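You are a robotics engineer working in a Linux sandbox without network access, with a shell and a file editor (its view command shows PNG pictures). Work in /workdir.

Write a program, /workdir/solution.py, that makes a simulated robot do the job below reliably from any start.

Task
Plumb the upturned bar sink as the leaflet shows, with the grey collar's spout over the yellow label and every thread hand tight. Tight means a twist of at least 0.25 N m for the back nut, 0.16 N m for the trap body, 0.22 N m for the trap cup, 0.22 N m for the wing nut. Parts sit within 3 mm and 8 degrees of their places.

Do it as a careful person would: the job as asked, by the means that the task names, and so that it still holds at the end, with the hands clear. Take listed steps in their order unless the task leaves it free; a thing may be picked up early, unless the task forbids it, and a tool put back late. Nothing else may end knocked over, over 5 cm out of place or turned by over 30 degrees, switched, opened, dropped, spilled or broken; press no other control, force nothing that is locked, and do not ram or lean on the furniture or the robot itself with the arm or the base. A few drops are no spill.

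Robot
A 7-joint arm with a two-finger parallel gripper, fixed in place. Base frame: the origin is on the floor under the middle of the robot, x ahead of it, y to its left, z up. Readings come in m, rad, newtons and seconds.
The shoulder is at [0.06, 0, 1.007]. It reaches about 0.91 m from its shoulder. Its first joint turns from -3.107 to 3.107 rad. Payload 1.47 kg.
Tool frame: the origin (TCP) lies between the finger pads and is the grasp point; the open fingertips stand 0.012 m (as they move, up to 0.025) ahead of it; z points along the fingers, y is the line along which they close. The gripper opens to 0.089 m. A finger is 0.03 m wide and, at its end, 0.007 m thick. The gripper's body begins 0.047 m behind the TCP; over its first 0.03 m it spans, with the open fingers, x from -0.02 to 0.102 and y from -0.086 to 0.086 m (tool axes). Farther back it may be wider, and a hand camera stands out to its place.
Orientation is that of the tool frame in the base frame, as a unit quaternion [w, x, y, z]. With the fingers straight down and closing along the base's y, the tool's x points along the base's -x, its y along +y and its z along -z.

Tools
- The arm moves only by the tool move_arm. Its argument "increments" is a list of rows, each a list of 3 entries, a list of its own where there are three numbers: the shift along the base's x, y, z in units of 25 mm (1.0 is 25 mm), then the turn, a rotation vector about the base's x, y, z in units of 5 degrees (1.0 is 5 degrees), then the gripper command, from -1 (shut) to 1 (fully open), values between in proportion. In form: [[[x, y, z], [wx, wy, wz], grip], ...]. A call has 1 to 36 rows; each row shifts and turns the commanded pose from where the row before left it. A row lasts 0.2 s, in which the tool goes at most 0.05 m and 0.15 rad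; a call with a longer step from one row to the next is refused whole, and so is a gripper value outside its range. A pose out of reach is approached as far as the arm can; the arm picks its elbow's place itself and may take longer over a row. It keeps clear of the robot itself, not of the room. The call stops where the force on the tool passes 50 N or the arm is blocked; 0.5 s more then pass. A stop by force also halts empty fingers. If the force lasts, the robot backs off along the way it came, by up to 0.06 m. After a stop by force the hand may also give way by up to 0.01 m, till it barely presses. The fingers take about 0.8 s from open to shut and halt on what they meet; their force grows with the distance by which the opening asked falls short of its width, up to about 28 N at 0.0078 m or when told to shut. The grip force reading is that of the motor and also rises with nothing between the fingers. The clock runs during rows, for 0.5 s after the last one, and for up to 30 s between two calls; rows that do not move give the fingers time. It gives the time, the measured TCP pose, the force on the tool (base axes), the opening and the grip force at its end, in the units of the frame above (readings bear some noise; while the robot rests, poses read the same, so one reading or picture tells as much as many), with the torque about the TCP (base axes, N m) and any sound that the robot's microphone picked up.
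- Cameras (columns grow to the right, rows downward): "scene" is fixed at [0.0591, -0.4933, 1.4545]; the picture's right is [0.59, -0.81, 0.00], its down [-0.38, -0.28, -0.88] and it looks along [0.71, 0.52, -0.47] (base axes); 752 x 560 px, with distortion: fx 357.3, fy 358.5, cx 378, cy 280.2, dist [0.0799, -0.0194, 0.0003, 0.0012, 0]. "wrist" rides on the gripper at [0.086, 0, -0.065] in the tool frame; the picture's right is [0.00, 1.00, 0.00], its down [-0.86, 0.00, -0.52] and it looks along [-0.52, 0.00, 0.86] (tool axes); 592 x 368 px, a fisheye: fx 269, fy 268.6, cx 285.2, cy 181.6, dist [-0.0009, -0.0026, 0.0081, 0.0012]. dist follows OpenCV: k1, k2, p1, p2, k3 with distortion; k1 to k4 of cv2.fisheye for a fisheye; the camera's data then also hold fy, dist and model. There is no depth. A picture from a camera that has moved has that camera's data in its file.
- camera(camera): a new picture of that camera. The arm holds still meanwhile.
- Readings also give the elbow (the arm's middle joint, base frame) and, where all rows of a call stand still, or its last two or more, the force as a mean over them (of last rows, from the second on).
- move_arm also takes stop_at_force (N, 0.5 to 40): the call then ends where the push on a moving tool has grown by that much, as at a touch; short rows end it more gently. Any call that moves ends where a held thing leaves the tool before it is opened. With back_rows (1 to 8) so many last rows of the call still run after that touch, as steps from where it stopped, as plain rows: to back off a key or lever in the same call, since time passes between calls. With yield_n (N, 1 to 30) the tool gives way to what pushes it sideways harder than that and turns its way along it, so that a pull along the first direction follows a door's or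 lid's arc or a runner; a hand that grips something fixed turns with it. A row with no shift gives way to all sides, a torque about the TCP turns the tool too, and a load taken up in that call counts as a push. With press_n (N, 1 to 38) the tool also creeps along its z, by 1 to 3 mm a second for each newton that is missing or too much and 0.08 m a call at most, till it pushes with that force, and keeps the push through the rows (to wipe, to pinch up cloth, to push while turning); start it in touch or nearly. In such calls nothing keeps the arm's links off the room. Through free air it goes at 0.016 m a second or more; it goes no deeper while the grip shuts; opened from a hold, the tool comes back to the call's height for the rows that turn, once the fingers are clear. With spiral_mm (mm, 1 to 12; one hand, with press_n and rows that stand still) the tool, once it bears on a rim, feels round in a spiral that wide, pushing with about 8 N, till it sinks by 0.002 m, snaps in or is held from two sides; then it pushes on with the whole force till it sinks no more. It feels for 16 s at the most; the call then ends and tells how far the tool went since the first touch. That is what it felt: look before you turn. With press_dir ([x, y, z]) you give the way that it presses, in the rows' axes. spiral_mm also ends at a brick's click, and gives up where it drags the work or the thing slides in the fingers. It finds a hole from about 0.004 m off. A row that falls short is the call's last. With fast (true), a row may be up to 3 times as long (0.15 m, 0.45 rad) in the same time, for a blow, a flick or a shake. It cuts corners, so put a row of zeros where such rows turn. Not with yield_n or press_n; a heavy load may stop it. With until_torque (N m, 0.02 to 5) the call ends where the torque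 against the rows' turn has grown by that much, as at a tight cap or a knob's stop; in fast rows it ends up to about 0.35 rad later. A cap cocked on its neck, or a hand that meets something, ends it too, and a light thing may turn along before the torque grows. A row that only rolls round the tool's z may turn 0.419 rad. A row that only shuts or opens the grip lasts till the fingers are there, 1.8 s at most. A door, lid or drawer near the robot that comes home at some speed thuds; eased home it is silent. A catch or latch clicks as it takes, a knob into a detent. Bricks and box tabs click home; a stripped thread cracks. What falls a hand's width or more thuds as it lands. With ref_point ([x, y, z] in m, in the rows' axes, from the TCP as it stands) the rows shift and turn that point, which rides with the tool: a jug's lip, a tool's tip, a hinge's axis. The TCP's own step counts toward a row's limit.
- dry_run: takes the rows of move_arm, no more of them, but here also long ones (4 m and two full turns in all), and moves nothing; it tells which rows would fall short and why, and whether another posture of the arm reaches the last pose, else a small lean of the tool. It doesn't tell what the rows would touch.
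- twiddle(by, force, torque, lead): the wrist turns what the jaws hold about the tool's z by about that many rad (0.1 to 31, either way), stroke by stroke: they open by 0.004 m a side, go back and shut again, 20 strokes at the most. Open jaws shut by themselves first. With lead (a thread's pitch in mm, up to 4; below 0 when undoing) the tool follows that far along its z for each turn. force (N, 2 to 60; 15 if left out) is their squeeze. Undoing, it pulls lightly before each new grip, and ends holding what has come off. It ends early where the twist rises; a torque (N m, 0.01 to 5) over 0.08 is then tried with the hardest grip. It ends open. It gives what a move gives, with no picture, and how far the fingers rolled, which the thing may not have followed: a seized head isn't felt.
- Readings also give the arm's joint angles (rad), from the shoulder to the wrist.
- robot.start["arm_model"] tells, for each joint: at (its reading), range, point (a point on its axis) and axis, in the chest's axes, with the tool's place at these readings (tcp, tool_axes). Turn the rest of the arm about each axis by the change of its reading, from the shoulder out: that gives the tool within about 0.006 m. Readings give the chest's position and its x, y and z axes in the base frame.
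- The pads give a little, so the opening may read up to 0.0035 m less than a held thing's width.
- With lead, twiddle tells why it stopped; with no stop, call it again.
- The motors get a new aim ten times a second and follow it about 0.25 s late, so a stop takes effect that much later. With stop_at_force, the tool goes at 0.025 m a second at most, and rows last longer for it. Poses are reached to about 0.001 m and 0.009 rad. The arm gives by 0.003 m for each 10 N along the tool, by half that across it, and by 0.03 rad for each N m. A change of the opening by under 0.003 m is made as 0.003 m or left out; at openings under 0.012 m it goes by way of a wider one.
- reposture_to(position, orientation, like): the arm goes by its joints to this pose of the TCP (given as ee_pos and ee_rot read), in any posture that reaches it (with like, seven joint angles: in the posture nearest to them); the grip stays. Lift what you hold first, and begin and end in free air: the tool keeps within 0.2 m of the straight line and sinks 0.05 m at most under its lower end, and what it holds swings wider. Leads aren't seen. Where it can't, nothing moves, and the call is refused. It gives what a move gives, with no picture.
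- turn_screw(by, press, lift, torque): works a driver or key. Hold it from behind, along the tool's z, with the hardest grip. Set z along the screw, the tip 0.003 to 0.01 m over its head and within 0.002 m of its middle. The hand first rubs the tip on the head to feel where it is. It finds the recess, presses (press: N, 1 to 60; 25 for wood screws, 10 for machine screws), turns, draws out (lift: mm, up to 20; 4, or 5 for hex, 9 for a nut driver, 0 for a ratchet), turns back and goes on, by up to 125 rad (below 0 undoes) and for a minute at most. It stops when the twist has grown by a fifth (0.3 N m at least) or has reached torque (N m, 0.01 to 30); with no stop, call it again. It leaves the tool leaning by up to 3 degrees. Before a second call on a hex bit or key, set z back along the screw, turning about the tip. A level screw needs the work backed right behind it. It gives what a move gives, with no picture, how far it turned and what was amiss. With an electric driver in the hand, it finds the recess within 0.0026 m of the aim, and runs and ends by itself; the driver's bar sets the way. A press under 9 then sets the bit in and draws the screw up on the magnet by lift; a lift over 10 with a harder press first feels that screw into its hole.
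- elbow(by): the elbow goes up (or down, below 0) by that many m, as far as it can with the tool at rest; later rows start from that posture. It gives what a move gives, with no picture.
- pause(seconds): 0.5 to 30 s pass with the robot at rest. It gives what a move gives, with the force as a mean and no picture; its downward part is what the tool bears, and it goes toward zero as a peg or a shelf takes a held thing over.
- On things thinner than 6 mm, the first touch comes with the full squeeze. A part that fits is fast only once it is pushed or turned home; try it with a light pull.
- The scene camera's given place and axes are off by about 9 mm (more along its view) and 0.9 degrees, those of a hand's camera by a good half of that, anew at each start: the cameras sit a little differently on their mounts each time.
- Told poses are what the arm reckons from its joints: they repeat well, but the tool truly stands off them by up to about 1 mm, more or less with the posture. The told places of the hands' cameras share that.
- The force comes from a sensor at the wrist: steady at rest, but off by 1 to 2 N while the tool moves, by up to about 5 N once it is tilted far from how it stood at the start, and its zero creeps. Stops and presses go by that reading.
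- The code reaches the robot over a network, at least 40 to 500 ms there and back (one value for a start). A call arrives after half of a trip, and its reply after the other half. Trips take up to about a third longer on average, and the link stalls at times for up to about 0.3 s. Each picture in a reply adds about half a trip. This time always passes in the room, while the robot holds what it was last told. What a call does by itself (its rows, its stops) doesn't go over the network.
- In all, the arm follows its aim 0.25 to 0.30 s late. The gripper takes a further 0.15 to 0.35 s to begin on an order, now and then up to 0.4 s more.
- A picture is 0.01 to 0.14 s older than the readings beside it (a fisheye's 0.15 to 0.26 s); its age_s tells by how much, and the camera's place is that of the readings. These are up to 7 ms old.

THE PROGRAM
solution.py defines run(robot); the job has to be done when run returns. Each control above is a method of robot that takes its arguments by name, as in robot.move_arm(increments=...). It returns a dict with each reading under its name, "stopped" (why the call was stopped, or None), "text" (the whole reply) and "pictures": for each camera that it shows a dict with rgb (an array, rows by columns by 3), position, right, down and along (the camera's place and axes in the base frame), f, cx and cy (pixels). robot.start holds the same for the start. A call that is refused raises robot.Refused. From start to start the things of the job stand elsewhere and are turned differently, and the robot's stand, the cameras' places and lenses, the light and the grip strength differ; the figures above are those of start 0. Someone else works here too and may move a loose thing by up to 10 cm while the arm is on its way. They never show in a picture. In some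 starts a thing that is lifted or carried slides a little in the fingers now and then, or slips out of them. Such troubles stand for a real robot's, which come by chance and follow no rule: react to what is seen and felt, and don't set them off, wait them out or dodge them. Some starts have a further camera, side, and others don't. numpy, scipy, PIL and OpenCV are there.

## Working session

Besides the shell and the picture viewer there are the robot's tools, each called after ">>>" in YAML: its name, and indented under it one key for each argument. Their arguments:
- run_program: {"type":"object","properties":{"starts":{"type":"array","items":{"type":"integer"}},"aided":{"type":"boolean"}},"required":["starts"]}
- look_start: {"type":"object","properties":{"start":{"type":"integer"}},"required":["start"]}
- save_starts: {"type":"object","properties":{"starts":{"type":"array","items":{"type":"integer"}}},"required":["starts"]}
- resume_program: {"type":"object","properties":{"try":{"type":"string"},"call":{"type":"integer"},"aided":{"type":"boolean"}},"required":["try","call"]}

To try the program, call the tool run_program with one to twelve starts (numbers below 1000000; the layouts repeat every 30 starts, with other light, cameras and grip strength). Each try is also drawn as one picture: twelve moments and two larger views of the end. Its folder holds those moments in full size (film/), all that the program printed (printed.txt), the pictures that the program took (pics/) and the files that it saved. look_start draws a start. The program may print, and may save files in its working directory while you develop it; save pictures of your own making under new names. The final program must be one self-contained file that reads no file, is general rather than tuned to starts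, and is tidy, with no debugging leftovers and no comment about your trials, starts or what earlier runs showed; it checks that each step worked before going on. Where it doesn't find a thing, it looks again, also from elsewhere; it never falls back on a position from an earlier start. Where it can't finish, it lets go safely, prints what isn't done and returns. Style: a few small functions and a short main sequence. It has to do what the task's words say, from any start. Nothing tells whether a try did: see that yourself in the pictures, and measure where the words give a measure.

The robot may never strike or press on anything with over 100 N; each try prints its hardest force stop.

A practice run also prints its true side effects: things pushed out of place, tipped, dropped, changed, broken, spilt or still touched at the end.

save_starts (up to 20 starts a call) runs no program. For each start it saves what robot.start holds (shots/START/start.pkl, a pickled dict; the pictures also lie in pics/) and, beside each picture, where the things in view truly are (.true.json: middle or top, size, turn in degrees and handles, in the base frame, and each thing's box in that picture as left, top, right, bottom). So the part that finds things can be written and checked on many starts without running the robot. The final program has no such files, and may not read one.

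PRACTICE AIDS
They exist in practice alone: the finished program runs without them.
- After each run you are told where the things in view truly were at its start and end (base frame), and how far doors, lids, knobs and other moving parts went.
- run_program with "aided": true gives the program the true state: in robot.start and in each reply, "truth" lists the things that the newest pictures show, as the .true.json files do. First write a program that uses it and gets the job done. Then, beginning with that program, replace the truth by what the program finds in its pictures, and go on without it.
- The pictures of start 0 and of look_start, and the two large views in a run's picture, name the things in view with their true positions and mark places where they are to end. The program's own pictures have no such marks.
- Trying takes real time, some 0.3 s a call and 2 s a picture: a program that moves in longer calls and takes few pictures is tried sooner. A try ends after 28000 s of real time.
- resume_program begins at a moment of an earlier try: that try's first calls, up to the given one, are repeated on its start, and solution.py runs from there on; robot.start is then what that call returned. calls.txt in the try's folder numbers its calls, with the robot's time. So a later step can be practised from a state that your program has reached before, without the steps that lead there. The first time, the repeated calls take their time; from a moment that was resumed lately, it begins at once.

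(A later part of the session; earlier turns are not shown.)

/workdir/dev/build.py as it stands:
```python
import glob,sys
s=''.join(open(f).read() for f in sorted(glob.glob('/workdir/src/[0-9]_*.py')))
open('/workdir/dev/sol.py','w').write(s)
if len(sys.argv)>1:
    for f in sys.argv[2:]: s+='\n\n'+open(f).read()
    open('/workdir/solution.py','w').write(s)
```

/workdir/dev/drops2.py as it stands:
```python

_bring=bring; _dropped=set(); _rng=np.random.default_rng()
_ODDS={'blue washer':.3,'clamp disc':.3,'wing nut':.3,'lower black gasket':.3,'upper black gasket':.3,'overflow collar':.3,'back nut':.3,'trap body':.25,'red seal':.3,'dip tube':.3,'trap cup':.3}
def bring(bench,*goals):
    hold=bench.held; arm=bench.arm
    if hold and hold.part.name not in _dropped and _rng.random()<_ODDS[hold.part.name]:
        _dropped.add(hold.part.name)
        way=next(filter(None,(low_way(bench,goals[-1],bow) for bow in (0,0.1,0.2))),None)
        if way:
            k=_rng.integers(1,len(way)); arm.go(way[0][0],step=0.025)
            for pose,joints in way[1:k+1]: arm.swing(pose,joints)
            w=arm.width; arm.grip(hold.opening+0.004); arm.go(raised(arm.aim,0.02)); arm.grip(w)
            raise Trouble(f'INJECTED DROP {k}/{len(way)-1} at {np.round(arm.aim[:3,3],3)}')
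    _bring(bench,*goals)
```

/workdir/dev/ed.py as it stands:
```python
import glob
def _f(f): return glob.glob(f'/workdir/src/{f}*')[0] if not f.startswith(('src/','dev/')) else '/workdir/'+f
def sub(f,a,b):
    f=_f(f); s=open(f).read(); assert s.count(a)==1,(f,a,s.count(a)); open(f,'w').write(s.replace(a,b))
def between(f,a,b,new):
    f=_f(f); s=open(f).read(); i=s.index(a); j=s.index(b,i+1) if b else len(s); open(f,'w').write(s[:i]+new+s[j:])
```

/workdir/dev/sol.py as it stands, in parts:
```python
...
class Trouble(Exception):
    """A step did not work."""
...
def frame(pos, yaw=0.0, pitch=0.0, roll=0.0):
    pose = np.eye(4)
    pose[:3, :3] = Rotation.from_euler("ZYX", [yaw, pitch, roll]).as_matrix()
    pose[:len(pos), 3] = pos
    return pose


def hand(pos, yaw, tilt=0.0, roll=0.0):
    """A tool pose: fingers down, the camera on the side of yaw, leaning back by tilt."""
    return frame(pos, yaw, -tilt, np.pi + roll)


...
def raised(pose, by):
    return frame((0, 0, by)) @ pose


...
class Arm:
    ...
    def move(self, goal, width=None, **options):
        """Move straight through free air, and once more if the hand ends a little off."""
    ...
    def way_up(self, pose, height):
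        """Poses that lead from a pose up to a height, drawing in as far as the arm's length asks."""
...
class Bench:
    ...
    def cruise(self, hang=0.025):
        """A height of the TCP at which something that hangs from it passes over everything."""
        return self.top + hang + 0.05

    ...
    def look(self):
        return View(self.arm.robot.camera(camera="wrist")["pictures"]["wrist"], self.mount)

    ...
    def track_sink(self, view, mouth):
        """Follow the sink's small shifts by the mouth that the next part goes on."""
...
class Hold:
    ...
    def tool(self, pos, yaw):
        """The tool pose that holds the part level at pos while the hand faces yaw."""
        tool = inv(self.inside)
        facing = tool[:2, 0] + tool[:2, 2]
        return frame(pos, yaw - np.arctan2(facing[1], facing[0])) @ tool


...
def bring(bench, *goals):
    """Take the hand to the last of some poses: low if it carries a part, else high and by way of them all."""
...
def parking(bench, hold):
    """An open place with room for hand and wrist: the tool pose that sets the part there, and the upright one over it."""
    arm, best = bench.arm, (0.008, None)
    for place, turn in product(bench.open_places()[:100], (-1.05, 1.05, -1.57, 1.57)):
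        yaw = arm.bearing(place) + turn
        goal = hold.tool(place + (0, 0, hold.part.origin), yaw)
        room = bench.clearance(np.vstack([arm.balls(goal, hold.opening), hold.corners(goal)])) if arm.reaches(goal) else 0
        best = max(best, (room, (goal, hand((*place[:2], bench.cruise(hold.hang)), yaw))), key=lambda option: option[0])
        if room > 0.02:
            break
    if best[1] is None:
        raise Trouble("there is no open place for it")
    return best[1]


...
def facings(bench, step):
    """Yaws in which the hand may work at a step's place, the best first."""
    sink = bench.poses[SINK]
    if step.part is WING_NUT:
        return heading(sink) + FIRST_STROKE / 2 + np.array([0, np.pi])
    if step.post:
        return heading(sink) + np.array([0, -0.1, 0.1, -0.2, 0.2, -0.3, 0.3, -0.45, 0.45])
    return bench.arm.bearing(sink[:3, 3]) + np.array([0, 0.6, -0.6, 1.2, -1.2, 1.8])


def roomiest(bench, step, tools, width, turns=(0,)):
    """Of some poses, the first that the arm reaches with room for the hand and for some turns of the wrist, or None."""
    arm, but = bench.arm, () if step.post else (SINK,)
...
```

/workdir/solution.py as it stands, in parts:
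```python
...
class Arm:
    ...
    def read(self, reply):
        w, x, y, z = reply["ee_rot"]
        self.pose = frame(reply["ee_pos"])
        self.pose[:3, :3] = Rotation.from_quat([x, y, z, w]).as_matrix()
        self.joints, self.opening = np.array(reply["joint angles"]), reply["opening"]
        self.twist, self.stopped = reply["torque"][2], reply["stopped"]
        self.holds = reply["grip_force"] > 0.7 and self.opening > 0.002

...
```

>>> run_program:
  starts: [247,248,249,250,251,252]
  aided: true

```text
start 247: the program ran to its end; ended at 1694 s after 838 calls; force stops 0; side effects: none; picture: runs/045_start247/film.png
truly, at the start (base frame, m): bar sink middle [0.546, 0.181, 0.818], turned -2.0 degrees; black gasket middle [0.395, 0.435, 0.758], turned -92.0 degrees; overflow collar middle [0.615, 0.513, 0.749], turned -114.0 degrees; black gasket middle [0.393, 0.359, 0.758], turned -92.0 degrees; dip tube middle [0.502, -0.013, 0.777], turned -2.0 degrees; red seal middle [0.471, 0.433, 0.758], turned -92.0 degrees; blue washer middle [0.469, 0.357, 0.758], turned -92.0 degrees; clamp disc middle [0.345, 0.07, 0.744], turned 172.0 degrees; back nut middle [0.489, 0.544, 0.746], turned 178.0 degrees; trap body middle [0.493, -0.112, 0.765], turned 169.0 degrees; trap cup middle [0.586, -0.245, 0.768], turned 27.0 degrees; wing nut middle [0.697, -0.092, 0.75], turned -59.0 degrees
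truly, at the end (base frame, m): bar sink middle [0.545, 0.181, 0.818], turned -2.0 degrees; black gasket middle [0.511, 0.182, 0.865], turned -26.0 degrees; overflow collar middle [0.496, 0.182, 0.854], turned -2.0 degrees; black gasket middle [0.511, 0.182, 0.842], turned -116.0 degrees; dip tube middle [0.51, 0.182, 0.944], turned 13.0 degrees; red seal middle [0.51, 0.182, 0.942], turned -127.0 degrees; blue washer middle [0.655, 0.178, 0.746], turned -179.0 degrees; clamp disc middle [0.655, 0.176, 0.752], turned -177.0 degrees; back nut middle [0.51, 0.182, 0.874], turned 145.0 degrees; trap body middle [0.509, 0.198, 0.919], turned 3.0 degrees; trap cup middle [0.51, 0.182, 0.973], turned 60.0 degrees; wing nut middle [0.655, 0.177, 0.767], turned 26.0 degrees; seal rest middle [0.43, 0.4, 0.748], turned -94.0 degrees
wing nut: INJECTED DROP 2/4 at [0.676 0.042 0.842]
wing nut: the fingers did not close on it
upper black gasket: INJECTED DROP 2/4 at [0.417 0.316 0.907]
All parts are fitted.

start 248: the program ran to its end; ended at 1464 s after 810 calls; force stops 0; side effects: none; picture: runs/045_start248/film.png
truly, at the start (base frame, m): bar sink middle [0.454, 0.063, 0.818], turned -167.0 degrees; black gasket middle [0.376, 0.346, 0.758], turned -73.0 degrees; overflow collar middle [0.632, 0.299, 0.749], turned 40.0 degrees; black gasket middle [0.399, 0.273, 0.758], turned -73.0 degrees; dip tube middle [0.696, -0.173, 0.777], turned -43.0 degrees; red seal middle [0.449, 0.369, 0.758], turned -73.0 degrees; blue washer middle [0.471, 0.296, 0.758], turned -73.0 degrees; clamp disc middle [0.679, 0.008, 0.744], turned -151.0 degrees; back nut middle [0.715, 0.448, 0.746], turned -3.0 degrees; trap body middle [0.458, -0.172, 0.765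], turned -108.0 degrees; trap cup middle [0.574, -0.154, 0.768], turned 168.0 degrees; wing nut middle [0.535, -0.288, 0.75], turned 146.0 degrees; seal rest middle [0.424, 0.321, 0.748], turned -73.0 degrees
truly, at the end (base frame, m): bar sink middle [0.454, 0.063, 0.818], turned -167.0 degrees; black gasket middle [0.488, 0.072, 0.842], turned -112.0 degrees; overflow collar middle [0.502, 0.074, 0.854], turned -168.0 degrees; black gasket middle [0.489, 0.071, 0.865], turned -100.0 degrees; dip tube middle [0.489, 0.071, 0.944], turned -25.0 degrees; red seal middle [0.488, 0.071, 0.942], turned -114.0 degrees; blue washer middle [0.346, 0.04, 0.746], turned 24.0 degrees; clamp disc middle [0.347, 0.04, 0.752], turned 52.0 degrees; back nut middle [0.488, 0.071, 0.874], turned -92.0 degrees; trap body middle [0.493, 0.056, 0.919], turned -163.0 degrees; trap cup middle [0.488, 0.071, 0.973], turned -154.0 degrees; wing nut middle [0.347, 0.04, 0.767], turned -161.0 degrees
blue washer: INJECTED DROP 10/10 at [0.347 0.039 0.966]
upper black gasket: INJECTED DROP 3/3 at [0.436 0.084 0.987]
trap cup: INJECTED DROP 1/4 at [ 0.541 -0.101  0.992]
All parts are fitted.

start 249: the program ran to its end; ended at 1422 s after 813 calls; force stops 0; side effects: none; picture: runs/045_start249/film.png
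truly, at the start (base frame, m): bar sink middle [0.489, 0.124, 0.818], turned 1.0 degrees; black gasket middle [0.427, 0.387, 0.758], turned -90.0 degrees; overflow collar middle [0.69, 0.356, 0.749], turned 37.0 degrees; black gasket middle [0.427, 0.311, 0.758], turned -90.0 degrees; dip tube middle [0.654, -0.179, 0.777], turned -134.0 degrees; red seal middle [0.503, 0.387, 0.758], turned -90.0 degrees; blue washer middle [0.503, 0.311, 0.758], turned -90.0 degrees; clamp disc middle [0.499, -0.304, 0.744], turned -172.0 degrees; back nut middle [0.389, 0.504, 0.746], turned -68.0 degrees; trap body middle [0.467, -0.108, 0.765], turned -56.0 degrees; trap cup middle [0.608, -0.064, 0.768], turned -152.0 degrees; wing nut middle [0.385, -0.252, 0.75], turned -75.0 degrees; seal rest middle [0.465, 0.349, 0.748], turned -90.0 degrees
truly, at the end (base frame, m): bar sink middle [0.489, 0.124, 0.818], turned 1.0 degrees; black gasket middle [0.455, 0.124, 0.865], turned 156.0 degrees; overflow collar middle [0.441, 0.123, 0.854], turned 1.0 degrees; black gasket middle [0.455, 0.123, 0.842], turned 154.0 degrees; dip tube middle [0.455, 0.124, 0.944], turned -107.0 degrees; red seal middle [0.455, 0.124, 0.942], turned -124.0 degrees; clamp disc middle [0.599, 0.126, 0.752], turned -130.0 degrees; back nut middle [0.454, 0.123, 0.874], turned -112.0 degrees; trap body middle [0.453, 0.139, 0.919], turned 6.0 degrees; trap cup middle [0.454, 0.123, 0.973], turned -142.0 degrees; wing nut middle [0.599, 0.126, 0.767], turned 29.0 degrees; seal rest middle [0.465, 0.349, 0.748], turned -90.0 degrees
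blue washer: INJECTED DROP 4/4 at [0.599 0.126 0.966]
clamp disc: INJECTED DROP 1/6 at [ 0.516 -0.233  0.833]
lower black gasket: INJECTED DROP 1/3 at [0.432 0.224 0.918]
upper black gasket: INJECTED DROP 2/4 at [0.405 0.265 0.925]
All parts are fitted.

start 250: the program ran to its end; ended at 2841 s after 1470 calls; force stops 0; side effects: trap cup on the floor; picture: runs/045_start250/film.png
truly, at the start (base frame, m): bar sink middle [0.498, 0.193, 0.818], turned 179.0 degrees; black gasket middle [0.379, 0.477, 0.758], turned -96.0 degrees; overflow collar middle [0.583, 0.412, 0.749], turned -154.0 degrees; black gasket middle [0.371, 0.401, 0.758], turned -96.0 degrees; dip tube middle [0.611, -0.004, 0.777], turned 110.0 degrees; red seal middle [0.454, 0.469, 0.758], turned -96.0 degrees; blue washer middle [0.447, 0.393, 0.758], turned -96.0 degrees; clamp disc middle [0.585, -0.087, 0.744], turned 107.0 degrees; back nut middle [0.651, 0.513, 0.746], turned -156.0 degrees; trap body middle [0.32, -0.007, 0.765], turned -24.0 degrees; trap cup middle [0.351, -0.127, 0.768], turned 167.0 degrees; wing nut middle [0.637, -0.177, 0.75], turned -49.0 degrees; seal rest middle [0.413, 0.435, 0.748], turned -96.0 degrees
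truly, at the end (base frame, m): bar sink middle [0.499, 0.192, 0.818], turned 179.0 degrees; black gasket middle [0.534, 0.191, 0.865], turned 161.0 degrees; overflow collar middle [0.549, 0.191, 0.854], turned 177.0 degrees; black gasket middle [0.535, 0.191, 0.842], turned -128.0 degrees; dip tube middle [0.535, 0.192, 0.944], turned 131.0 degrees; red seal middle [0.534, 0.192, 0.943], turned 69.0 degrees; blue washer middle [0.389, 0.195, 0.746], turned 134.0 degrees; clamp disc middle [0.39, 0.194, 0.752], turned 112.0 degrees; back nut middle [0.534, 0.191, 0.874], turned 122.0 degrees; trap body middle [0.538, 0.176, 0.92], turned -167.0 degrees; trap cup middle [0.074, 0.313, 0.029], turned -92.0 degrees; wing nut middle [0.389, 0.194, 0.767], turned 15.0 degrees
blue washer: INJECTED DROP 1/5 at [0.435 0.354 0.878]
clamp disc: INJECTED DROP 2/6 at [0.519 0.007 0.866]
clamp disc: it slipped out of the fingers
clamp disc: a move was stopped (the held thing left the tool; the commanded pose is now the measured one)
clamp disc: it cannot be made out
overflow collar: INJECTED DROP 1/3 at [0.541 0.334 0.908]
upper black gasket: a move was stopped (the held thing left the tool; the commanded pose is now the measured one)
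trap body: INJECTED DROP 4/7 at [ 0.412 -0.026  0.903]
red seal: a move was stopped (the held thing left the tool; the commanded pose is now the measured one)
trap cup: INJECTED DROP 5/5 at [0.488 0.173 1.104]
trap cup: it is not on its place
trap cup: it is not on its place
trap cup: it is not on its place
trap cup: it is not on its place
trap cup: the hand finds no room to take it
trap cup: the arm finds no way there
trap cup: the arm finds no way there
Not done: trap cup

start 251: the program ran to its end; ended at 1683 s after 960 calls; force stops 0; side effects: none; picture: runs/045_start251/film.png
truly, at the start (base frame, m): bar sink middle [0.532, 0.154, 0.818], turned -87.0 degrees; black gasket middle [0.485, 0.478, 0.758], turned -85.0 degrees; overflow collar middle [0.736, 0.042, 0.749], turned -61.0 degrees; black gasket middle [0.491, 0.402, 0.758], turned -85.0 degrees; dip tube middle [0.676, -0.066, 0.777], turned 176.0 degrees; red seal middle [0.561, 0.484, 0.758], turned -85.0 degrees; blue washer middle [0.567, 0.408, 0.758], turned -85.0 degrees; clamp disc middle [0.597, -0.052, 0.744], turned 131.0 degrees; back nut middle [0.728, 0.357, 0.746], turned 176.0 degrees; trap body middle [0.404, -0.079, 0.765], turned -95.0 degrees; trap cup middle [0.391, -0.204, 0.768], turned -100.0 degrees; wing nut middle [0.463, -0.267, 0.75], turned -107.0 degrees; seal rest middle [0.526, 0.443, 0.748], turned -85.0 degrees
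truly, at the end (base frame, m): bar sink middle [0.531, 0.154, 0.818], turned -87.0 degrees; black gasket middle [0.53, 0.189, 0.865], turned -117.0 degrees; overflow collar middle [0.529, 0.203, 0.854], turned -85.0 degrees; black gasket middle [0.53, 0.19, 0.842], turned -108.0 degrees; dip tube middle [0.53, 0.189, 0.944], turned 155.0 degrees; red seal middle [0.53, 0.19, 0.942], turned -119.0 degrees; blue washer middle [0.536, 0.044, 0.746], turned 91.0 degrees; clamp disc middle [0.536, 0.045, 0.752], turned 18.0 degrees; back nut middle [0.53, 0.189, 0.874], turned 103.0 degrees; trap body middle [0.545, 0.191, 0.919], turned -82.0 degrees; trap cup middle [0.53, 0.189, 0.973], turned -59.0 degrees; wing nut middle [0.536, 0.044, 0.767], turned -71.0 degrees
clamp disc: INJECTED DROP 4/5 at [0.549 0.025 0.932]
trap body: INJECTED DROP 3/8 at [ 0.555 -0.002  0.936]
dip tube: INJECTED DROP 1/5 at [ 0.719 -0.012  0.835]
dip tube: the hand did not get through (None)
All parts are fitted.

start 252: the program ran to its end; ended at 888 s after 460 calls; force stops 0; side effects: none; picture: runs/045_start252/film.png
truly, at the start (base frame, m): bar sink middle [0.477, 0.195, 0.818], turned -90.0 degrees; black gasket middle [0.476, 0.499, 0.758], turned -86.0 degrees; overflow collar middle [0.662, 0.351, 0.749], turned -65.0 degrees; black gasket middle [0.482, 0.423, 0.758], turned -86.0 degrees; dip tube middle [0.62, 0.003, 0.777], turned 39.0 degrees; red seal middle [0.552, 0.505, 0.758], turned -86.0 degrees; blue washer middle [0.558, 0.429, 0.758], turned -86.0 degrees; clamp disc middle [0.65, 0.128, 0.744], turned -113.0 degrees; back nut middle [0.686, 0.226, 0.746], turned 24.0 degrees; trap body middle [0.521, -0.037, 0.765], turned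 -71.0 degrees; trap cup middle [0.465, -0.142, 0.768], turned 85.0 degrees; wing nut middle [0.536, -0.119, 0.75], turned 147.0 degrees
truly, at the end (base frame, m): bar sink middle [0.477, 0.195, 0.818], turned -90.0 degrees; black gasket middle [0.476, 0.499, 0.758], turned -86.0 degrees; overflow collar middle [0.662, 0.351, 0.749], turned -65.0 degrees; black gasket middle [0.482, 0.423, 0.758], turned -86.0 degrees; dip tube middle [0.62, 0.003, 0.777], turned 39.0 degrees; red seal middle [0.552, 0.505, 0.758], turned -86.0 degrees; blue washer middle [0.477, 0.085, 0.746], turned 89.0 degrees; clamp disc middle [0.481, 0.123, 0.765], turned 178.0 degrees; back nut middle [0.686, 0.226, 0.746], turned 24.0 degrees; trap body middle [0.521, -0.037, 0.765], turned -71.0 degrees; trap cup middle [0.465, -0.142, 0.768], turned 85.0 degrees; wing nut middle [0.536, -0.119, 0.75], turned 147.0 degrees; waste leaflet middle [0.842, 0.164, 0.873], turned -90.0 degrees
clamp disc: INJECTED DROP 4/4 at [0.477 0.086 0.966]
clamp disc: it is not on its post
clamp disc: it is not on its post
clamp disc: it is not on its post
clamp disc: it is not on its post
clamp disc: it is not on its post
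clamp disc: it is not on its post
clamp disc: it is not on its post
Not done: clamp disc, wing nut, lower black gasket, overflow collar, upper black gasket, back nut, trap body, red seal, dip tube, trap cup
```

View /workdir/runs/045_start252/film.png

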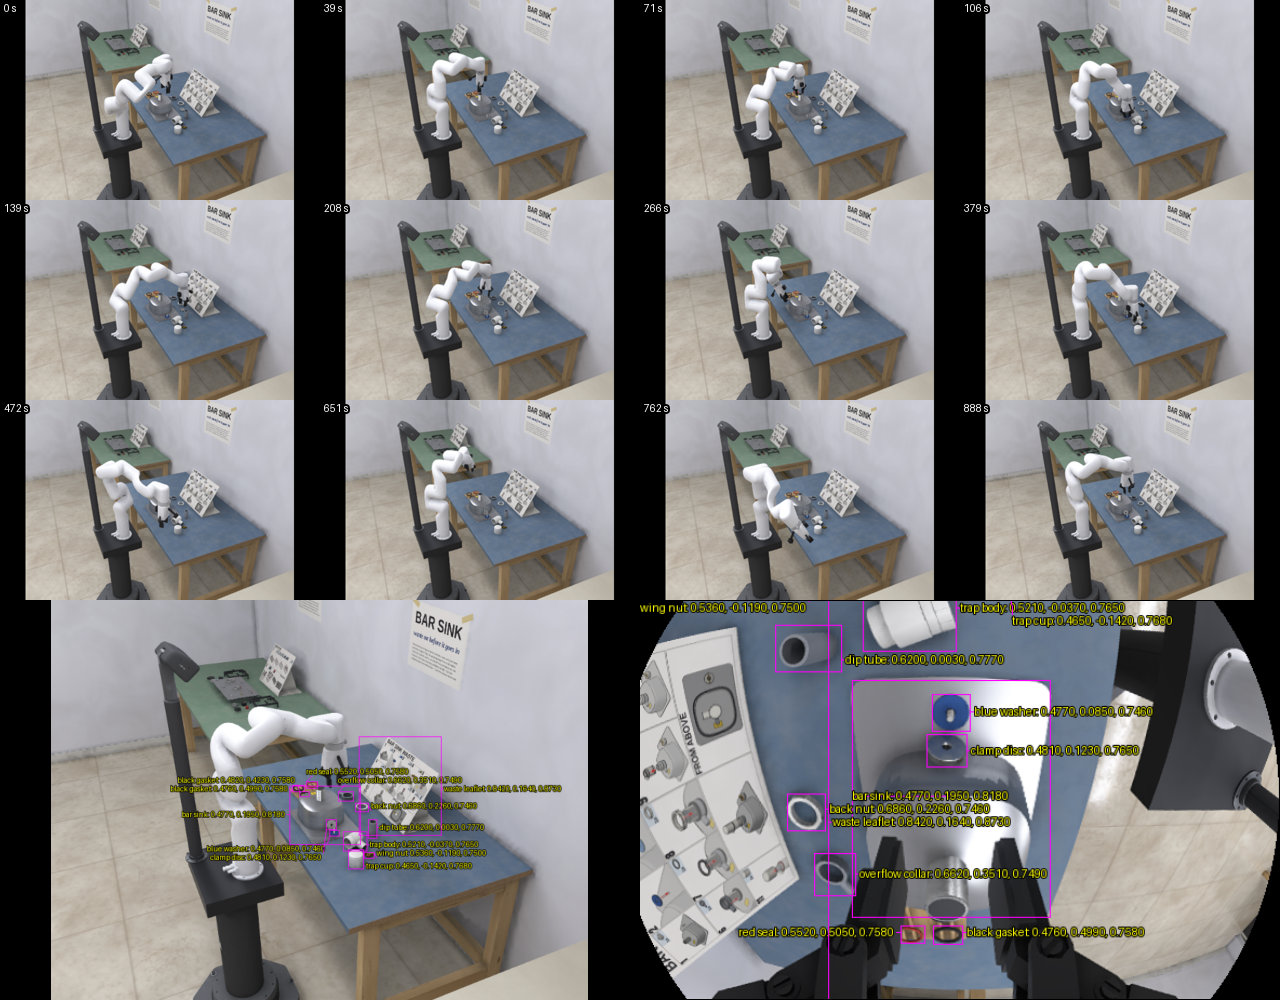

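```bash
cd /workdir/dev; grep -n "@@\|## survey clamp\|## locate clamp\|## push" ../runs/045_start252/log.txt | cut -c1-200 | head -50; echo; n=$(grep -n "@@ dip tube: the hand" ../runs/045_start251/log.txt | cut -d: -f1); sed -n "$((n-12)),$((n+2))p" ../runs/045_start251/log.txt | cut -c1-250;  echo; n=$(grep -n "@@ wing nut: the fing" ../runs/045_start247/log.txt | cut -d: -f1); sed -n "$((n-12)),$((n+2))p" ../runs/045_start247/log.txt | cut -c1-250
```

```text
46:## survey clamp disc score=0.78 form=0 at [0.651 0.127 0.74 ] yaw 0.0 ERR [ 1.  -1.   0.5] 113.0 tilt 0
109:## push blue washer over=-0.27
118:## locate clamp disc score=0.73 share=0.71 slant=0.0 form=0 all=[[0.73, 0.71]] at [0.6503 0.1278 0.74  ] yaw 0.0 ERR [ 0.3 -0.2  0.5] 113.0 tilt 0
136:@@ clamp disc: INJECTED DROP 4/4 at [0.477 0.086 0.966]
168:## survey clamp disc score=0.27 form=0 at [0.5702 0.3258 0.743 ] yaw 0.0 ERR [ 89.2 202.8 -17.5] -178.0 tilt 111
175:## locate clamp disc score=0.37 share=0.2 slant=0.0 form=0 all=[[0.37, 0.2]] at [0.568  0.3198 0.743 ] yaw 0.0 ERR [ 87.  196.8 -17.5] -178.0 tilt 111
176:## survey clamp disc score=0.25 form=0 at [0.3842 0.0648 0.743 ] yaw 0.0 ERR [-96.8 -58.2 -17.5] -178.0 tilt 111
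184:## locate clamp disc score=0.36 share=0.13 slant=0.0 form=0 all=[[0.36, 0.13]] at [0.3894 0.0691 0.743 ] yaw 0.0 ERR [-91.6 -53.9 -17.5] -178.0 tilt 111
185:## survey clamp disc score=0.24 form=0 at [0.5732 0.0648 0.743 ] yaw 0.0 ERR [ 92.2 -58.2 -17.5] -178.0 tilt 111
190:## locate clamp disc score=0.38 share=0.37 slant=19.83 form=0 all=[[0.38, 0.37]] at [0.5327 0.1385 0.6775] yaw -3.8 ERR [ 51.7  15.5 -83. ] 178.2 tilt 111
191:## survey clamp disc score=0.22 form=0 at [0.3812 0.3258 0.743 ] yaw 0.0 ERR [-99.8 202.8 -17.5] -178.0 tilt 111
196:## locate clamp disc score=0.37 share=0.38 slant=29.95 form=0 all=[[0.37, 0.38]] at [0.3857 0.3156 0.7559] yaw -0.2 ERR [-95.3 192.6  -4.6] -178.2 tilt 111
201:## locate clamp disc score=0.36 share=0.11 slant=0.0 form=0 all=[[0.36, 0.11]] at [0.3728 0.327  0.7559] yaw 0.0 ERR [-108.2  204.    -4.6] -178.0 tilt 111
218:## push clamp disc over=-9.17
220:@@ clamp disc: it is not on its post
252:## survey clamp disc score=0.21 form=0 at [0.4468 0.0628 0.743 ] yaw 0.0 ERR [-34.2 -60.2 -17.5] -178.0 tilt 111
256:## locate clamp disc score=0.31 share=0.23 slant=29.13 form=0 all=[[0.31, 0.23]] at [0.4594 0.0598 0.7484] yaw -6.0 ERR [-21.6 -63.2 -12.1] 176.0 tilt 111
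257:## survey clamp disc score=0.19 form=0 at [0.5128 0.0658 0.743 ] yaw 0.0 ERR [ 31.8 -57.2 -17.5] -178.0 tilt 111
262:## locate clamp disc score=0.31 share=0.1 slant=0.0 form=0 all=[[0.31, 0.1]] at [0.5191 0.0652 0.743 ] yaw 0.0 ERR [ 38.1 -57.8 -17.5] -178.0 tilt 111
263:## survey clamp disc score=0.18 form=0 at [0.5788 0.1588 0.743 ] yaw 0.0 ERR [ 97.8  35.8 -17.5] -178.0 tilt 111
269:## locate clamp disc score=0.23 share=0.28 slant=32.91 form=0 all=[[0.23, 0.28]] at [0.5723 0.1403 0.7627] yaw 0.2 ERR [91.3 17.3  2.2] -177.8 tilt 111
270:## survey clamp disc score=0.18 form=0 at [ 0.471 -0.035  0.74 ] yaw 0.0 ERR [ -10.  -158.   -20.5] -178.0 tilt 111
276:## locate clamp disc score=0.33 share=0.36 slant=16.73 form=0 all=[[0.33, 0.36]] at [ 0.4709 -0.0276  0.7549] yaw 0.1 ERR [ -10.1 -150.6   -5.6] -177.9 tilt 111
281:## locate clamp disc score=0.37 share=0.46 slant=14.42 form=0 all=[[0.37, 0.46]] at [ 0.4958 -0.0188  0.7058] yaw 0.0 ERR [  14.8 -141.8  -54.7] -178.0 tilt 111
294:## push clamp disc over=-9.26
296:@@ clamp disc: it is not on its post
328:## survey clamp disc score=0.19 form=0 at [ 0.432 -0.125  0.74 ] yaw 0.0 ERR [ -49.  -248.   -20.5] -178.0 tilt 111
332:## locate clamp disc score=0.27 share=0.05 slant=0.0 form=0 all=[[0.27, 0.05]] at [ 0.4327 -0.1476  0.74  ] yaw 0.0 ERR [ -48.3 -270.6  -20.5] -178.0 tilt 111
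333:## survey clamp disc score=0.18 form=0 at [ 0.282 -0.005  0.74 ] yaw 0.0 ERR [-199.  -128.   -20.5] -178.0 tilt 111
338:## locate clamp disc score=0.19 share=0.29 slant=0.0 form=0 all=[[0.19, 0.29]] at [ 0.2701 -0.0316  0.74  ] yaw 0.0 ERR [-210.9 -154.6  -20.5] -178.0 tilt 111
339:## survey clamp disc score=0.17 form=0 at [ 0.282 -0.269  0.74 ] yaw 0.0 ERR [-199.  -392.   -20.5] -178.0 tilt 111
344:## locate clamp disc score=0.38 share=0.26 slant=0.0 form=0 all=[[0.38, 0.26]] at [ 0.2626 -0.2879  0.74  ] yaw 0.0 ERR [-218.4 -410.9  -20.5] -178.0 tilt 111
345:## survey clamp disc score=0.17 form=0 at [0.36  0.187 0.74 ] yaw 0.0 ERR [-121.    64.   -20.5] -178.0 tilt 111
350:## locate clamp disc score=0.38 share=0.16 slant=0.0 form=0 all=[[0.38, 0.16]] at [0.3675 0.2097 0.74  ] yaw 0.0 ERR [-113.5   86.7  -20.5] -178.0 tilt 111
363:## push clamp disc over=-9.46
365:@@ clamp disc: it is not on its post
397:## survey clamp disc score=0.24 form=0 at [0.282 0.028 0.74 ] yaw 0.0 ERR [-199.   -95.   -20.5] -178.0 tilt 111
401:## locate clamp disc score=0.21 share=0.44 slant=24.38 form=0 all=[[0.21, 0.44]] at [0.2627 0.0675 0.7375] yaw 0.7 ERR [-218.3  -55.5  -23. ] -177.3 tilt 111
406:## locate clamp disc score=0.24 share=0.27 slant=0.0 form=0 all=[[0.24, 0.27]] at [0.2457 0.0604 0.7375] yaw 0.0 ERR [-235.3  -62.6  -23. ] -178.0 tilt 111
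407:## survey clamp disc score=0.18 form=0 at [0.435  0.2901 0.84  ] yaw 0.0 ERR [-46.  167.1  79.5] -178.0 tilt 111
412:## locate clamp disc score=0.35 share=0.32 slant=20.87 form=0 all=[[0.35, 0.32]] at [0.4185 0.2976 0.8293] yaw -2.3 ERR [-62.5 174.6  68.8] 179.7 tilt 111
413:## survey clamp disc score=0.16 form=0 at [0.573  0.3231 0.743 ] yaw 0.0 ERR [ 92.  200.1 -17.5] -178.0 tilt 111
421:## locate clamp disc score=0.38 share=0.18 slant=0.0 form=0 all=[[0.38, 0.18]] at [0.5678 0.32   0.743 ] yaw 0.0 ERR [ 86.8 197.  -17.5] -178.0 tilt 111
422:## survey clamp disc score=0.16 form=0 at [ 0.282 -0.332  0.74 ] yaw 0.0 ERR [-199.  -455.   -20.5] -178.0 tilt 111
430:## locate clamp disc score=0.45 share=0.43 slant=32.74 form=0 all=[[0.45, 0.43]] at [ 0.2579 -0.3657  0.7526] yaw -0.4 ERR [-223.1 -488.7   -7.9] -178.4 tilt 111
435:## locate clamp disc score=0.03 share=0.92 slant=41.85 form=0 all=[[0.03, 0.92]] at [ 0.2195 -0.3827  0.7654] yaw 0.1 ERR [-261.5 -505.7    4.9] -177.9 tilt 111
448:## push clamp disc over=-9.46
450:@@ clamp disc: it is not on its post
482:## survey clamp disc score=0.18 form=0 at [0.3812 0.1371 0.743 ] yaw 0.0 ERR [-99.8  14.1 -17.5] -178.0 tilt 111
486:## locate clamp disc score=0.35 share=0.21 slant=0.0 form=0 all=[[0.35, 0.21]] at [0.3744 0.1564 0.743 ] yaw 0.0 ERR [-106.6   33.4  -17.5] -178.0 tilt 111

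822 1450.3 set_aside>bring>bring rep [0.7172, -0.1097, 0.836] y0.05 t72 j-1.64 F[0.8, 0.7, -0.7] T-0.01 o0.0316 g25.6 
823 1451.6 set_aside>bring>bring rep [0.7128, -0.121, 0.8388] y-0.06 t81 j-2.07 F[0.8, 0.8, -0.8] T-0.04 o0.0316 g25.2 
824 1452.9 set_aside>bring>bring rep [0.709, -0.1326, 0.8553] y3.14 t90 j-2.48 F[0.7, 0.9, -1.0] T-0.08 o0.0316 g25.6 
## way sink j=[-0.01, 0.0, 0.01, -0.0, -0.01, -0.0, 0.0] at [ 0.7092 -0.1328  0.8554] yaw 60.3 ERR [ 180.  -321.8  115.4] 147.3 tilt 0
825 1453.8 set_aside>bring>bring mov [0.7091, -0.1325, 0.8551] y3.14 t90 j-2.48 F[0.8, 1.1, -0.7] T-0.11 o0.0316 g25.7 
826 1458.1 set_aside>feel mov [0.7093, -0.1321, 0.8104] y3.14 t90 j-2.52 F[0.8, 1.0, 0.0] T-0.09 o0.0316 g26.3 STOP stopped in row 18: the force on the tool changed by as much as was asked; the commanded pose now lies on the r
827 1459.9 set_aside>let_go>grip mov [0.7093, -0.1321, 0.8104] y3.14 t90 j-2.52 F[0.8, 0.9, -0.6] T-0.09 o0.0462 g0.2 
828 1461.4 set_aside mov [0.7085, -0.1324, 0.8404] y3.14 t90 j-2.50 F[0.8, 1.1, -0.5] T-0.11 o0.0462 g0.2 
829 1463.5 set_aside>travel mov [0.7086, -0.1329, 1.0848] y-0.03 t90 j-2.12 F[0.7, 1.0, -1.0] T-0.11 o0.0462 g0.1 
830 1464.4 set_aside>travel mov [0.6759, -0.1257, 1.0854] y3.14 t90 j-2.16 F[0.6, 1.0, -0.9] T-0.12 o0.0462 g0.0 
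831 1467.1 set_aside>travel rep [0.611, -0.1004, 1.0857] y0.87 t0 j-1.06 F[0.8, -0.1, 0.4] T-0.02 o0.0462 g0.1 
832 1471.0 set_aside>travel mov [0.6877, -0.1138, 1.0851] y0.87 t0 j-1.05 F[0.8, -0.1, 0.2] T-0.02 o0.0462 g0.1  out of reach, approached as far as the arm can: row 3 (row 3: the arm is stretched; short by 0.033 m and 0.0 rad)
@@ dip tube: the hand did not get through (None)
833 1472.5 survey>travel mov [0.6112, -0.0998, 1.0862] y0.87 t0 j-1.05 F[0.6, -0.2, 0.6] T-0.02 o0.0462 g0.0 
834 1474.6 survey>travel rep [0.4388, -0.2424, 1.0397] y-0.57 t0 j0.00 F[0.5, -0.3, 0.4] T-0.03 o0.0462 g0.2 

169 seek>hover camera
## locate wing nut score=0.59 share=0.69 slant=0.0 form=0 all=[[0.59, 0.69], [0.45, 0.35]] at [0.6763 0.0421 0.74  ] yaw 166.2 ERR [ 0.3 -0.9  0. ] 177.2 tilt 0
170 329.2 pick_up>pick_up>hover>travel mov [0.6751, 0.0428, 0.9713] y0.07 t0 j0.00 F[-0.1, 0.6, 0.0] T-0.01 o0.0505 g0.0 
171 330.6 pick_up>pick_up>hover>travel mov [0.6182, 0.0389, 0.9712] y0.07 t0 j0.00 F[0.2, 0.4, 0.4] T0.0 o0.0505 g0.0 
172 332.0 pick_up>pick_up>hover>travel rep [0.6187, 0.0388, 0.9714] y0.16 t0 j-0.09 F[0.6, 0.2, -0.1] T0.0 o0.0505 g0.1 
173 335.2 pick_up>pick_up>hover>travel mov [0.6766, 0.0426, 0.9712] y0.16 t0 j-0.09 F[0.2, 0.0, -0.3] T-0.01 o0.0505 g0.0 
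174 341.7 pick_up>pick_up>hover>travel mov [0.6766, 0.0424, 0.8306] y0.16 t0 j-0.09 F[0.3, 0.2, 0.0] T0.0 o0.0505 g0.1 
175 pick_up>pick_up>hover camera
## locate wing nut score=0.57 share=0.7 slant=0.0 form=0 all=[[0.57, 0.7], [0.43, 0.33]] at [0.6763 0.0422 0.74  ] yaw 170.3 ERR [ 0.3 -0.8  0. ] -178.7 tilt 0
176 344.9 pick_up>pick_up mov [0.6763, 0.0426, 0.7963] y0.23 t0 j-0.15 F[0.4, 0.3, -0.1] T0.0 o0.0505 g0.0 
177 347.8 pick_up>pick_up>feel mov [0.6771, 0.0424, 0.7698] y0.23 t0 j-0.15 F[0.6, -0.2, -0.1] T0.0 o0.0505 g0.1 
178 350.1 pick_up>pick_up>grip mov [0.6771, 0.0424, 0.7698] y0.23 t0 j-0.15 F[0.5, 0.0, 0.1] T0.0 o0.006 g0.0 
@@ wing nut: the fingers did not close on it
179 352.6 survey>travel mov [0.6762, 0.0425, 1.0398] y0.23 t0 j-0.15 F[0.7, 0.0, 0.8] T-0.02 o0.006 g0.0 
180 354.1 survey>travel mov [0.6185, 0.0382, 1.0393] y0.23 t0 j-0.15 F[0.7, 0.2, 0.5] T0.0 o0.006 g0.1 
```

```bash
cd /workdir/dev; grep -n "## survey wing\|## locate wing" ../runs/045_start247/log.txt | cut -c1-170; cat > p.py <<'EOF'
from ed import *
sub('6_','''    if step.post:
        bring(bench, raised(tool, bench.cruise(0) - tool[2, 3]))
        bench.track_sink(bench.look(), mouth)
        bench.arm.move(tool, stop_at_force=8)
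    else:
        bring(bench, tool @ frame((-0.05, 0, 0)))
''','''    if step.post and not bench.held:
        bring(bench, raised(tool, bench.cruise(0) - tool[2, 3]))
        bench.track_sink(bench.look(), mouth)
        bench.arm.move(tool, stop_at_force=8)
    else:
        bring(bench, tool if step.post else tool @ frame((-0.05, 0, 0)))
''')
sub('5_','''        best = max(best, (room, (goal, hand((*place[:2], bench.cruise(hold.hang)), yaw))), key=lambda option: option[0])
        if room > 0.02:
            break
    if best[1] is None:
        raise Trouble("there is no open place for it")
    return best[1]
''','''        best = max(best, (room, goal, hand(place + (0, 0, 0.1), yaw)), key=lambda option: option[0])
        if room > 0.02:
            break
    if best[1] is None:
        raise Trouble("there is no open place for it")
    return best[1], arm.way_up(best[2], bench.cruise(hold.hang))[-1]
''')
sub('5_','the tool pose that sets the part there, and the upright one over it.','the tool pose that sets the part there, and an upright one high by it.')
EOF
python3 p.py; cd ..; python3 dev/build.py; cat dev/t19.py
```

```text
51:## survey wing nut score=0.49 form=0 at [ 0.696 -0.092  0.74 ] yaw 120.3 ERR [-1.  0.  0.] 179.3 tilt 0
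163:## locate wing nut score=0.6 share=0.74 slant=0.0 form=0 all=[[0.6, 0.74], [0.43, 0.35]] at [ 0.6969 -0.0927  0.74  ] yaw 119.3 ERR [-0.1 -0.7  0. ] 178.3 tilt 0
207:## survey wing nut score=0.39 form=1 at [0.675 0.04  0.74 ] yaw 74.5 ERR [-1. -3.  0.] 85.5 tilt 0
213:## locate wing nut score=0.39 share=0.7 slant=0.0 form=0 all=[[0.39, 0.7], [0.61, 0.45]] at [0.6757 0.0425 0.74  ] yaw 160.8 ERR [-0.3 -0.5  0. ] 171.8 tilt 0
221:## locate wing nut score=0.59 share=0.69 slant=0.0 form=0 all=[[0.59, 0.69], [0.45, 0.35]] at [0.6763 0.0421 0.74  ] yaw 166.2 ERR [ 0.3 -0.9  0. ] 177.2 tilt 0
228:## locate wing nut score=0.57 share=0.7 slant=0.0 form=0 all=[[0.57, 0.7], [0.43, 0.33]] at [0.6763 0.0422 0.74  ] yaw 170.3 ERR [ 0.3 -0.8  0. ] -178.7 tilt 0
264:## survey wing nut score=0.47 form=0 at [0.615 0.022 0.74 ] yaw 166.2 ERR [-1. -1.  0.] 177.2 tilt 0
268:## locate wing nut score=0.58 share=0.7 slant=0.0 form=0 all=[[0.58, 0.7], [0.43, 0.28]] at [0.6167 0.0226 0.74  ] yaw 166.1 ERR [ 0.7 -0.4  0. ] 177.1 tilt 0
273:## locate wing nut score=0.58 share=0.69 slant=0.0 form=0 all=[[0.58, 0.69], [0.42, 0.34]] at [0.6166 0.0229 0.74  ] yaw 166.5 ERR [ 0.6 -0.1  0. ] 177.5 tilt 0
# low carries on all layouts, from truth
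from t6 import *
for s in map(int,sys.argv[1:]):
    b=setup(s); t=time.time(); o=[]; arm=b.arm
    for st in STEPS:
        for _ in range(3):
            p=b.form(st.part)
            if p is None: break
            try: h,tool=choose_hold(b,st,p)
            except Trouble: o.append('FAIL'); break
            del b.poses[p]; b.held=h; arm.aim=arm.pose=tool; arm.joints=arm.posture(tool); done=h.final and p is st.part
            if done:
                g=raised(approach(b,st,h),st.rim-st.rests+0.045); g=raised(g,b.cruise(0)-g[2,3]) if st.post else g@frame((-0.05,0,0))
            else:
                if h.part.becomes and h.final: h.part,h.inside,h.final=h.part.becomes,h.inside@h.part.laid,False
                g0=parking(b,h)[0]; g=raised(g0,0.045); q=g0@h.inside; 
            w=next(filter(None,(low_way(b,g,bow) for bow in (0,0.1,0.2))),None)
            if w:
                J=[x[1] for x in w]; w=[x[0] for x in w]
                z=np.array([x[2,3] for x in w])-tool[2,3]; pts=np.array([tool[:3,3]]+[x[:3,3] for x in w]); L=np.cumsum(norm(np.diff(pts,axis=0),axis=1))
                room=1
                for ja,jb in zip(J,J[1:]):
                    for f in np.linspace(0,1,7):
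                        j=ja+f*(jb-ja); P=arm.chain(j)[0]; C=h.corners(P); room=min(room,b.clearance(np.vstack([arm.balls(P,h.width,j),C])),C[:,2].min()-TABLE)
                dj=abs(np.diff(J,axis=0)).max(); bad=(f'!room{room*1000:.0f}' if room<0.012 else '')+(f'!dj{dj:.1f}' if dj>0.7 else '')+('!end' if abs(J[-1]-arm.posture(w[-1])).max()>0.1 else '')
                o.append(f"{p.name.split()[-1][:3]}{'' if done else '*'}:{len(w)-1},{100*z.max():.0f}{bad}")
            else: o.append(f"{p.name.split()[-1][:3]}{'' if done else '*'}:HIGH")
            if done: break
            b.poses[h.part]=frame((*q[:2,3],TABLE+h.part.origin),heading(q))
        b.stack.append(([(st.post,0,0,0,st.part.radius)],st.seat+st.part.height)); b.top=max(b.top,st.rests+st.part.height)
    print(s,*o,round(time.time()-t),flush=True)
```

```bash
cd /workdir/dev; sed -i 's/g=raised(g,b.cruise(0)-g\[2,3\]) if st.post/g=g if st.post/' t19.py; (timeout 550 python3 t19.py $(seq 0 14) > /tmp/t19a.txt 2>&1 &) ; timeout 550 python3 t19.py $(seq 15 29) > /tmp/t19b.txt 2>&1; sleep 20; cat /tmp/t19a.txt /tmp/t19b.txt | cut -c1-60;  cat /tmp/t19a.txt /tmp/t19b.txt | grep -o "^[0-9]* \|[a-z*]*:HIGH\|FAIL\|[a-z*]*:[0-9,]*![a-z0-9.!-]*" | tr '\n' ' '
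```

```text
0 was:3,11 dis:6,18 nut:7,18 gas:6,19 col:5,20 gas:5,19 nut*
1 was:7,16 dis:5,12 nut:7,12 gas:4,19 col*:9,12 col:7,20 gas
2 was:2,11 dis:5,18 nut:5,12 gas:5,19 col*:2,5 col:7,20 gas:
3 was:6,16 dis:4,12 nut:6,12 gas:4,19 col*:5,9 col:6,20 gas:
4 was:6,16 dis:4,12 nut*:7,9 nut:7,12 gas:4,19 col*:2,5 col:
5 was:7,16 dis:4,12 nut:3,12 gas:5,19 col:8,20 gas:4,19 nut*
6 was:2,11 dis:6,18 nut:3,12 gas:5,19 col*:4,5 col:6,20 gas:
7 was:4,13 dis:5,18 nut:4,12 gas:4,19 col*:4,5 col:9,20 gas:
8 was:10,12 dis:7,18 nut:5,12 gas:4,19 col:8,20 gas:3,19 nut
9 was:4,11 dis:6,12 nut:6,12 gas:4,19 col*:4,5 col:4,20 gas:
10 was:5,11 dis:6,13 nut:6,12 gas:4,19 col:3,20 gas:4,19 nut
11 was:7,16 dis:5,12 nut:9,12 gas:4,19 col:4,20 gas:3,19 nut
12 was:7,16 dis:4,12 nut*:9,8 nut:7,12 gas:4,19 col:3,20 gas
13 was:3,11 dis:5,12 nut:5,12 gas:4,19 col*:3,5 col:9,20 gas
14 was:7,16 dis:5,12 nut:6,12 gas:4,19 col*:6,9 col:5,20 gas
15 was:7,16 dis:4,13 nut:7,12 gas:4,19 col*:6,12 col:3,20 ga
16 was:6,16 dis:4,12 nut:7,12 gas:5,19 col:3,20 gas:4,19 nut
17 was:5,11 dis:8,12 nut:4,12 gas:5,19 col:6,20 gas:4,19 nut
18 was:7,16 dis:5,12 nut*:1,5 nut:7,12 gas:4,19 col*:5,5 col
19 was:3,11 dis:3,12 nut:5,12 gas:5,19 col*:6,12 col:4,20 ga
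20 was:7,16 dis:6,12 nut*:4,9 nut:7,12 gas:4,19 col*:5,8 col
21 was:3,11 dis:5,15 nut:3,12 gas:4,19 col*:8,5 col:7,20 gas
22 was:9,11 dis:7,13 nut:5,12 gas:4,19 col*:8,18 col:8,20 ga
23 was:7,16 dis:5,12 nut:2,12 gas:4,19 col:7,20 gas:3,19 nut
24 was:7,16 dis:4,12 nut:8,12 gas:4,19 col*:5,8 col:3,20 gas
25 was:8,16 dis:5,12 nut:2,12 gas:4,19 col*:7,10 col:7,20 ga
26 was:6,16 dis:5,12 nut:3,12 gas:5,19 col*:8,10 col:5,20 ga
27 dis:5,12 nut:6,12 gas:4,19 col*:HIGH col:7,20 gas:3,19 nu
28 was:6,16 dis:5,12 nut:5,12 gas:5,19 col*:6,8 col:6,20 gas
29 was:7,16 dis:4,12 nut:3,13 gas:4,19 col*:5,5 col:9,20 gas
0  1  2  3  4  5  6  7  8  9  10  11  12  13  14  15  16  17  18  nut*:7,9!room2 19  20  21  22  23  24  25  26  27  col*:HIGH 28  29  
```

```bash
cd /workdir; sed -i "s/^_ODDS=.*/_ODDS={'blue washer':.25,'clamp disc':.3,'wing nut':.4,'lower black gasket':.35,'upper black gasket':.35,'overflow collar':.4,'back nut':.4,'trap body':.35,'red seal':.4,'dip tube':.4,'trap cup':.4}/" dev/drops2.py; python3 dev/build.py x dev/shim.py dev/drops2.py; python3 -c "import ast;ast.parse(open('solution.py').read())"
```

```text
(no output)
```

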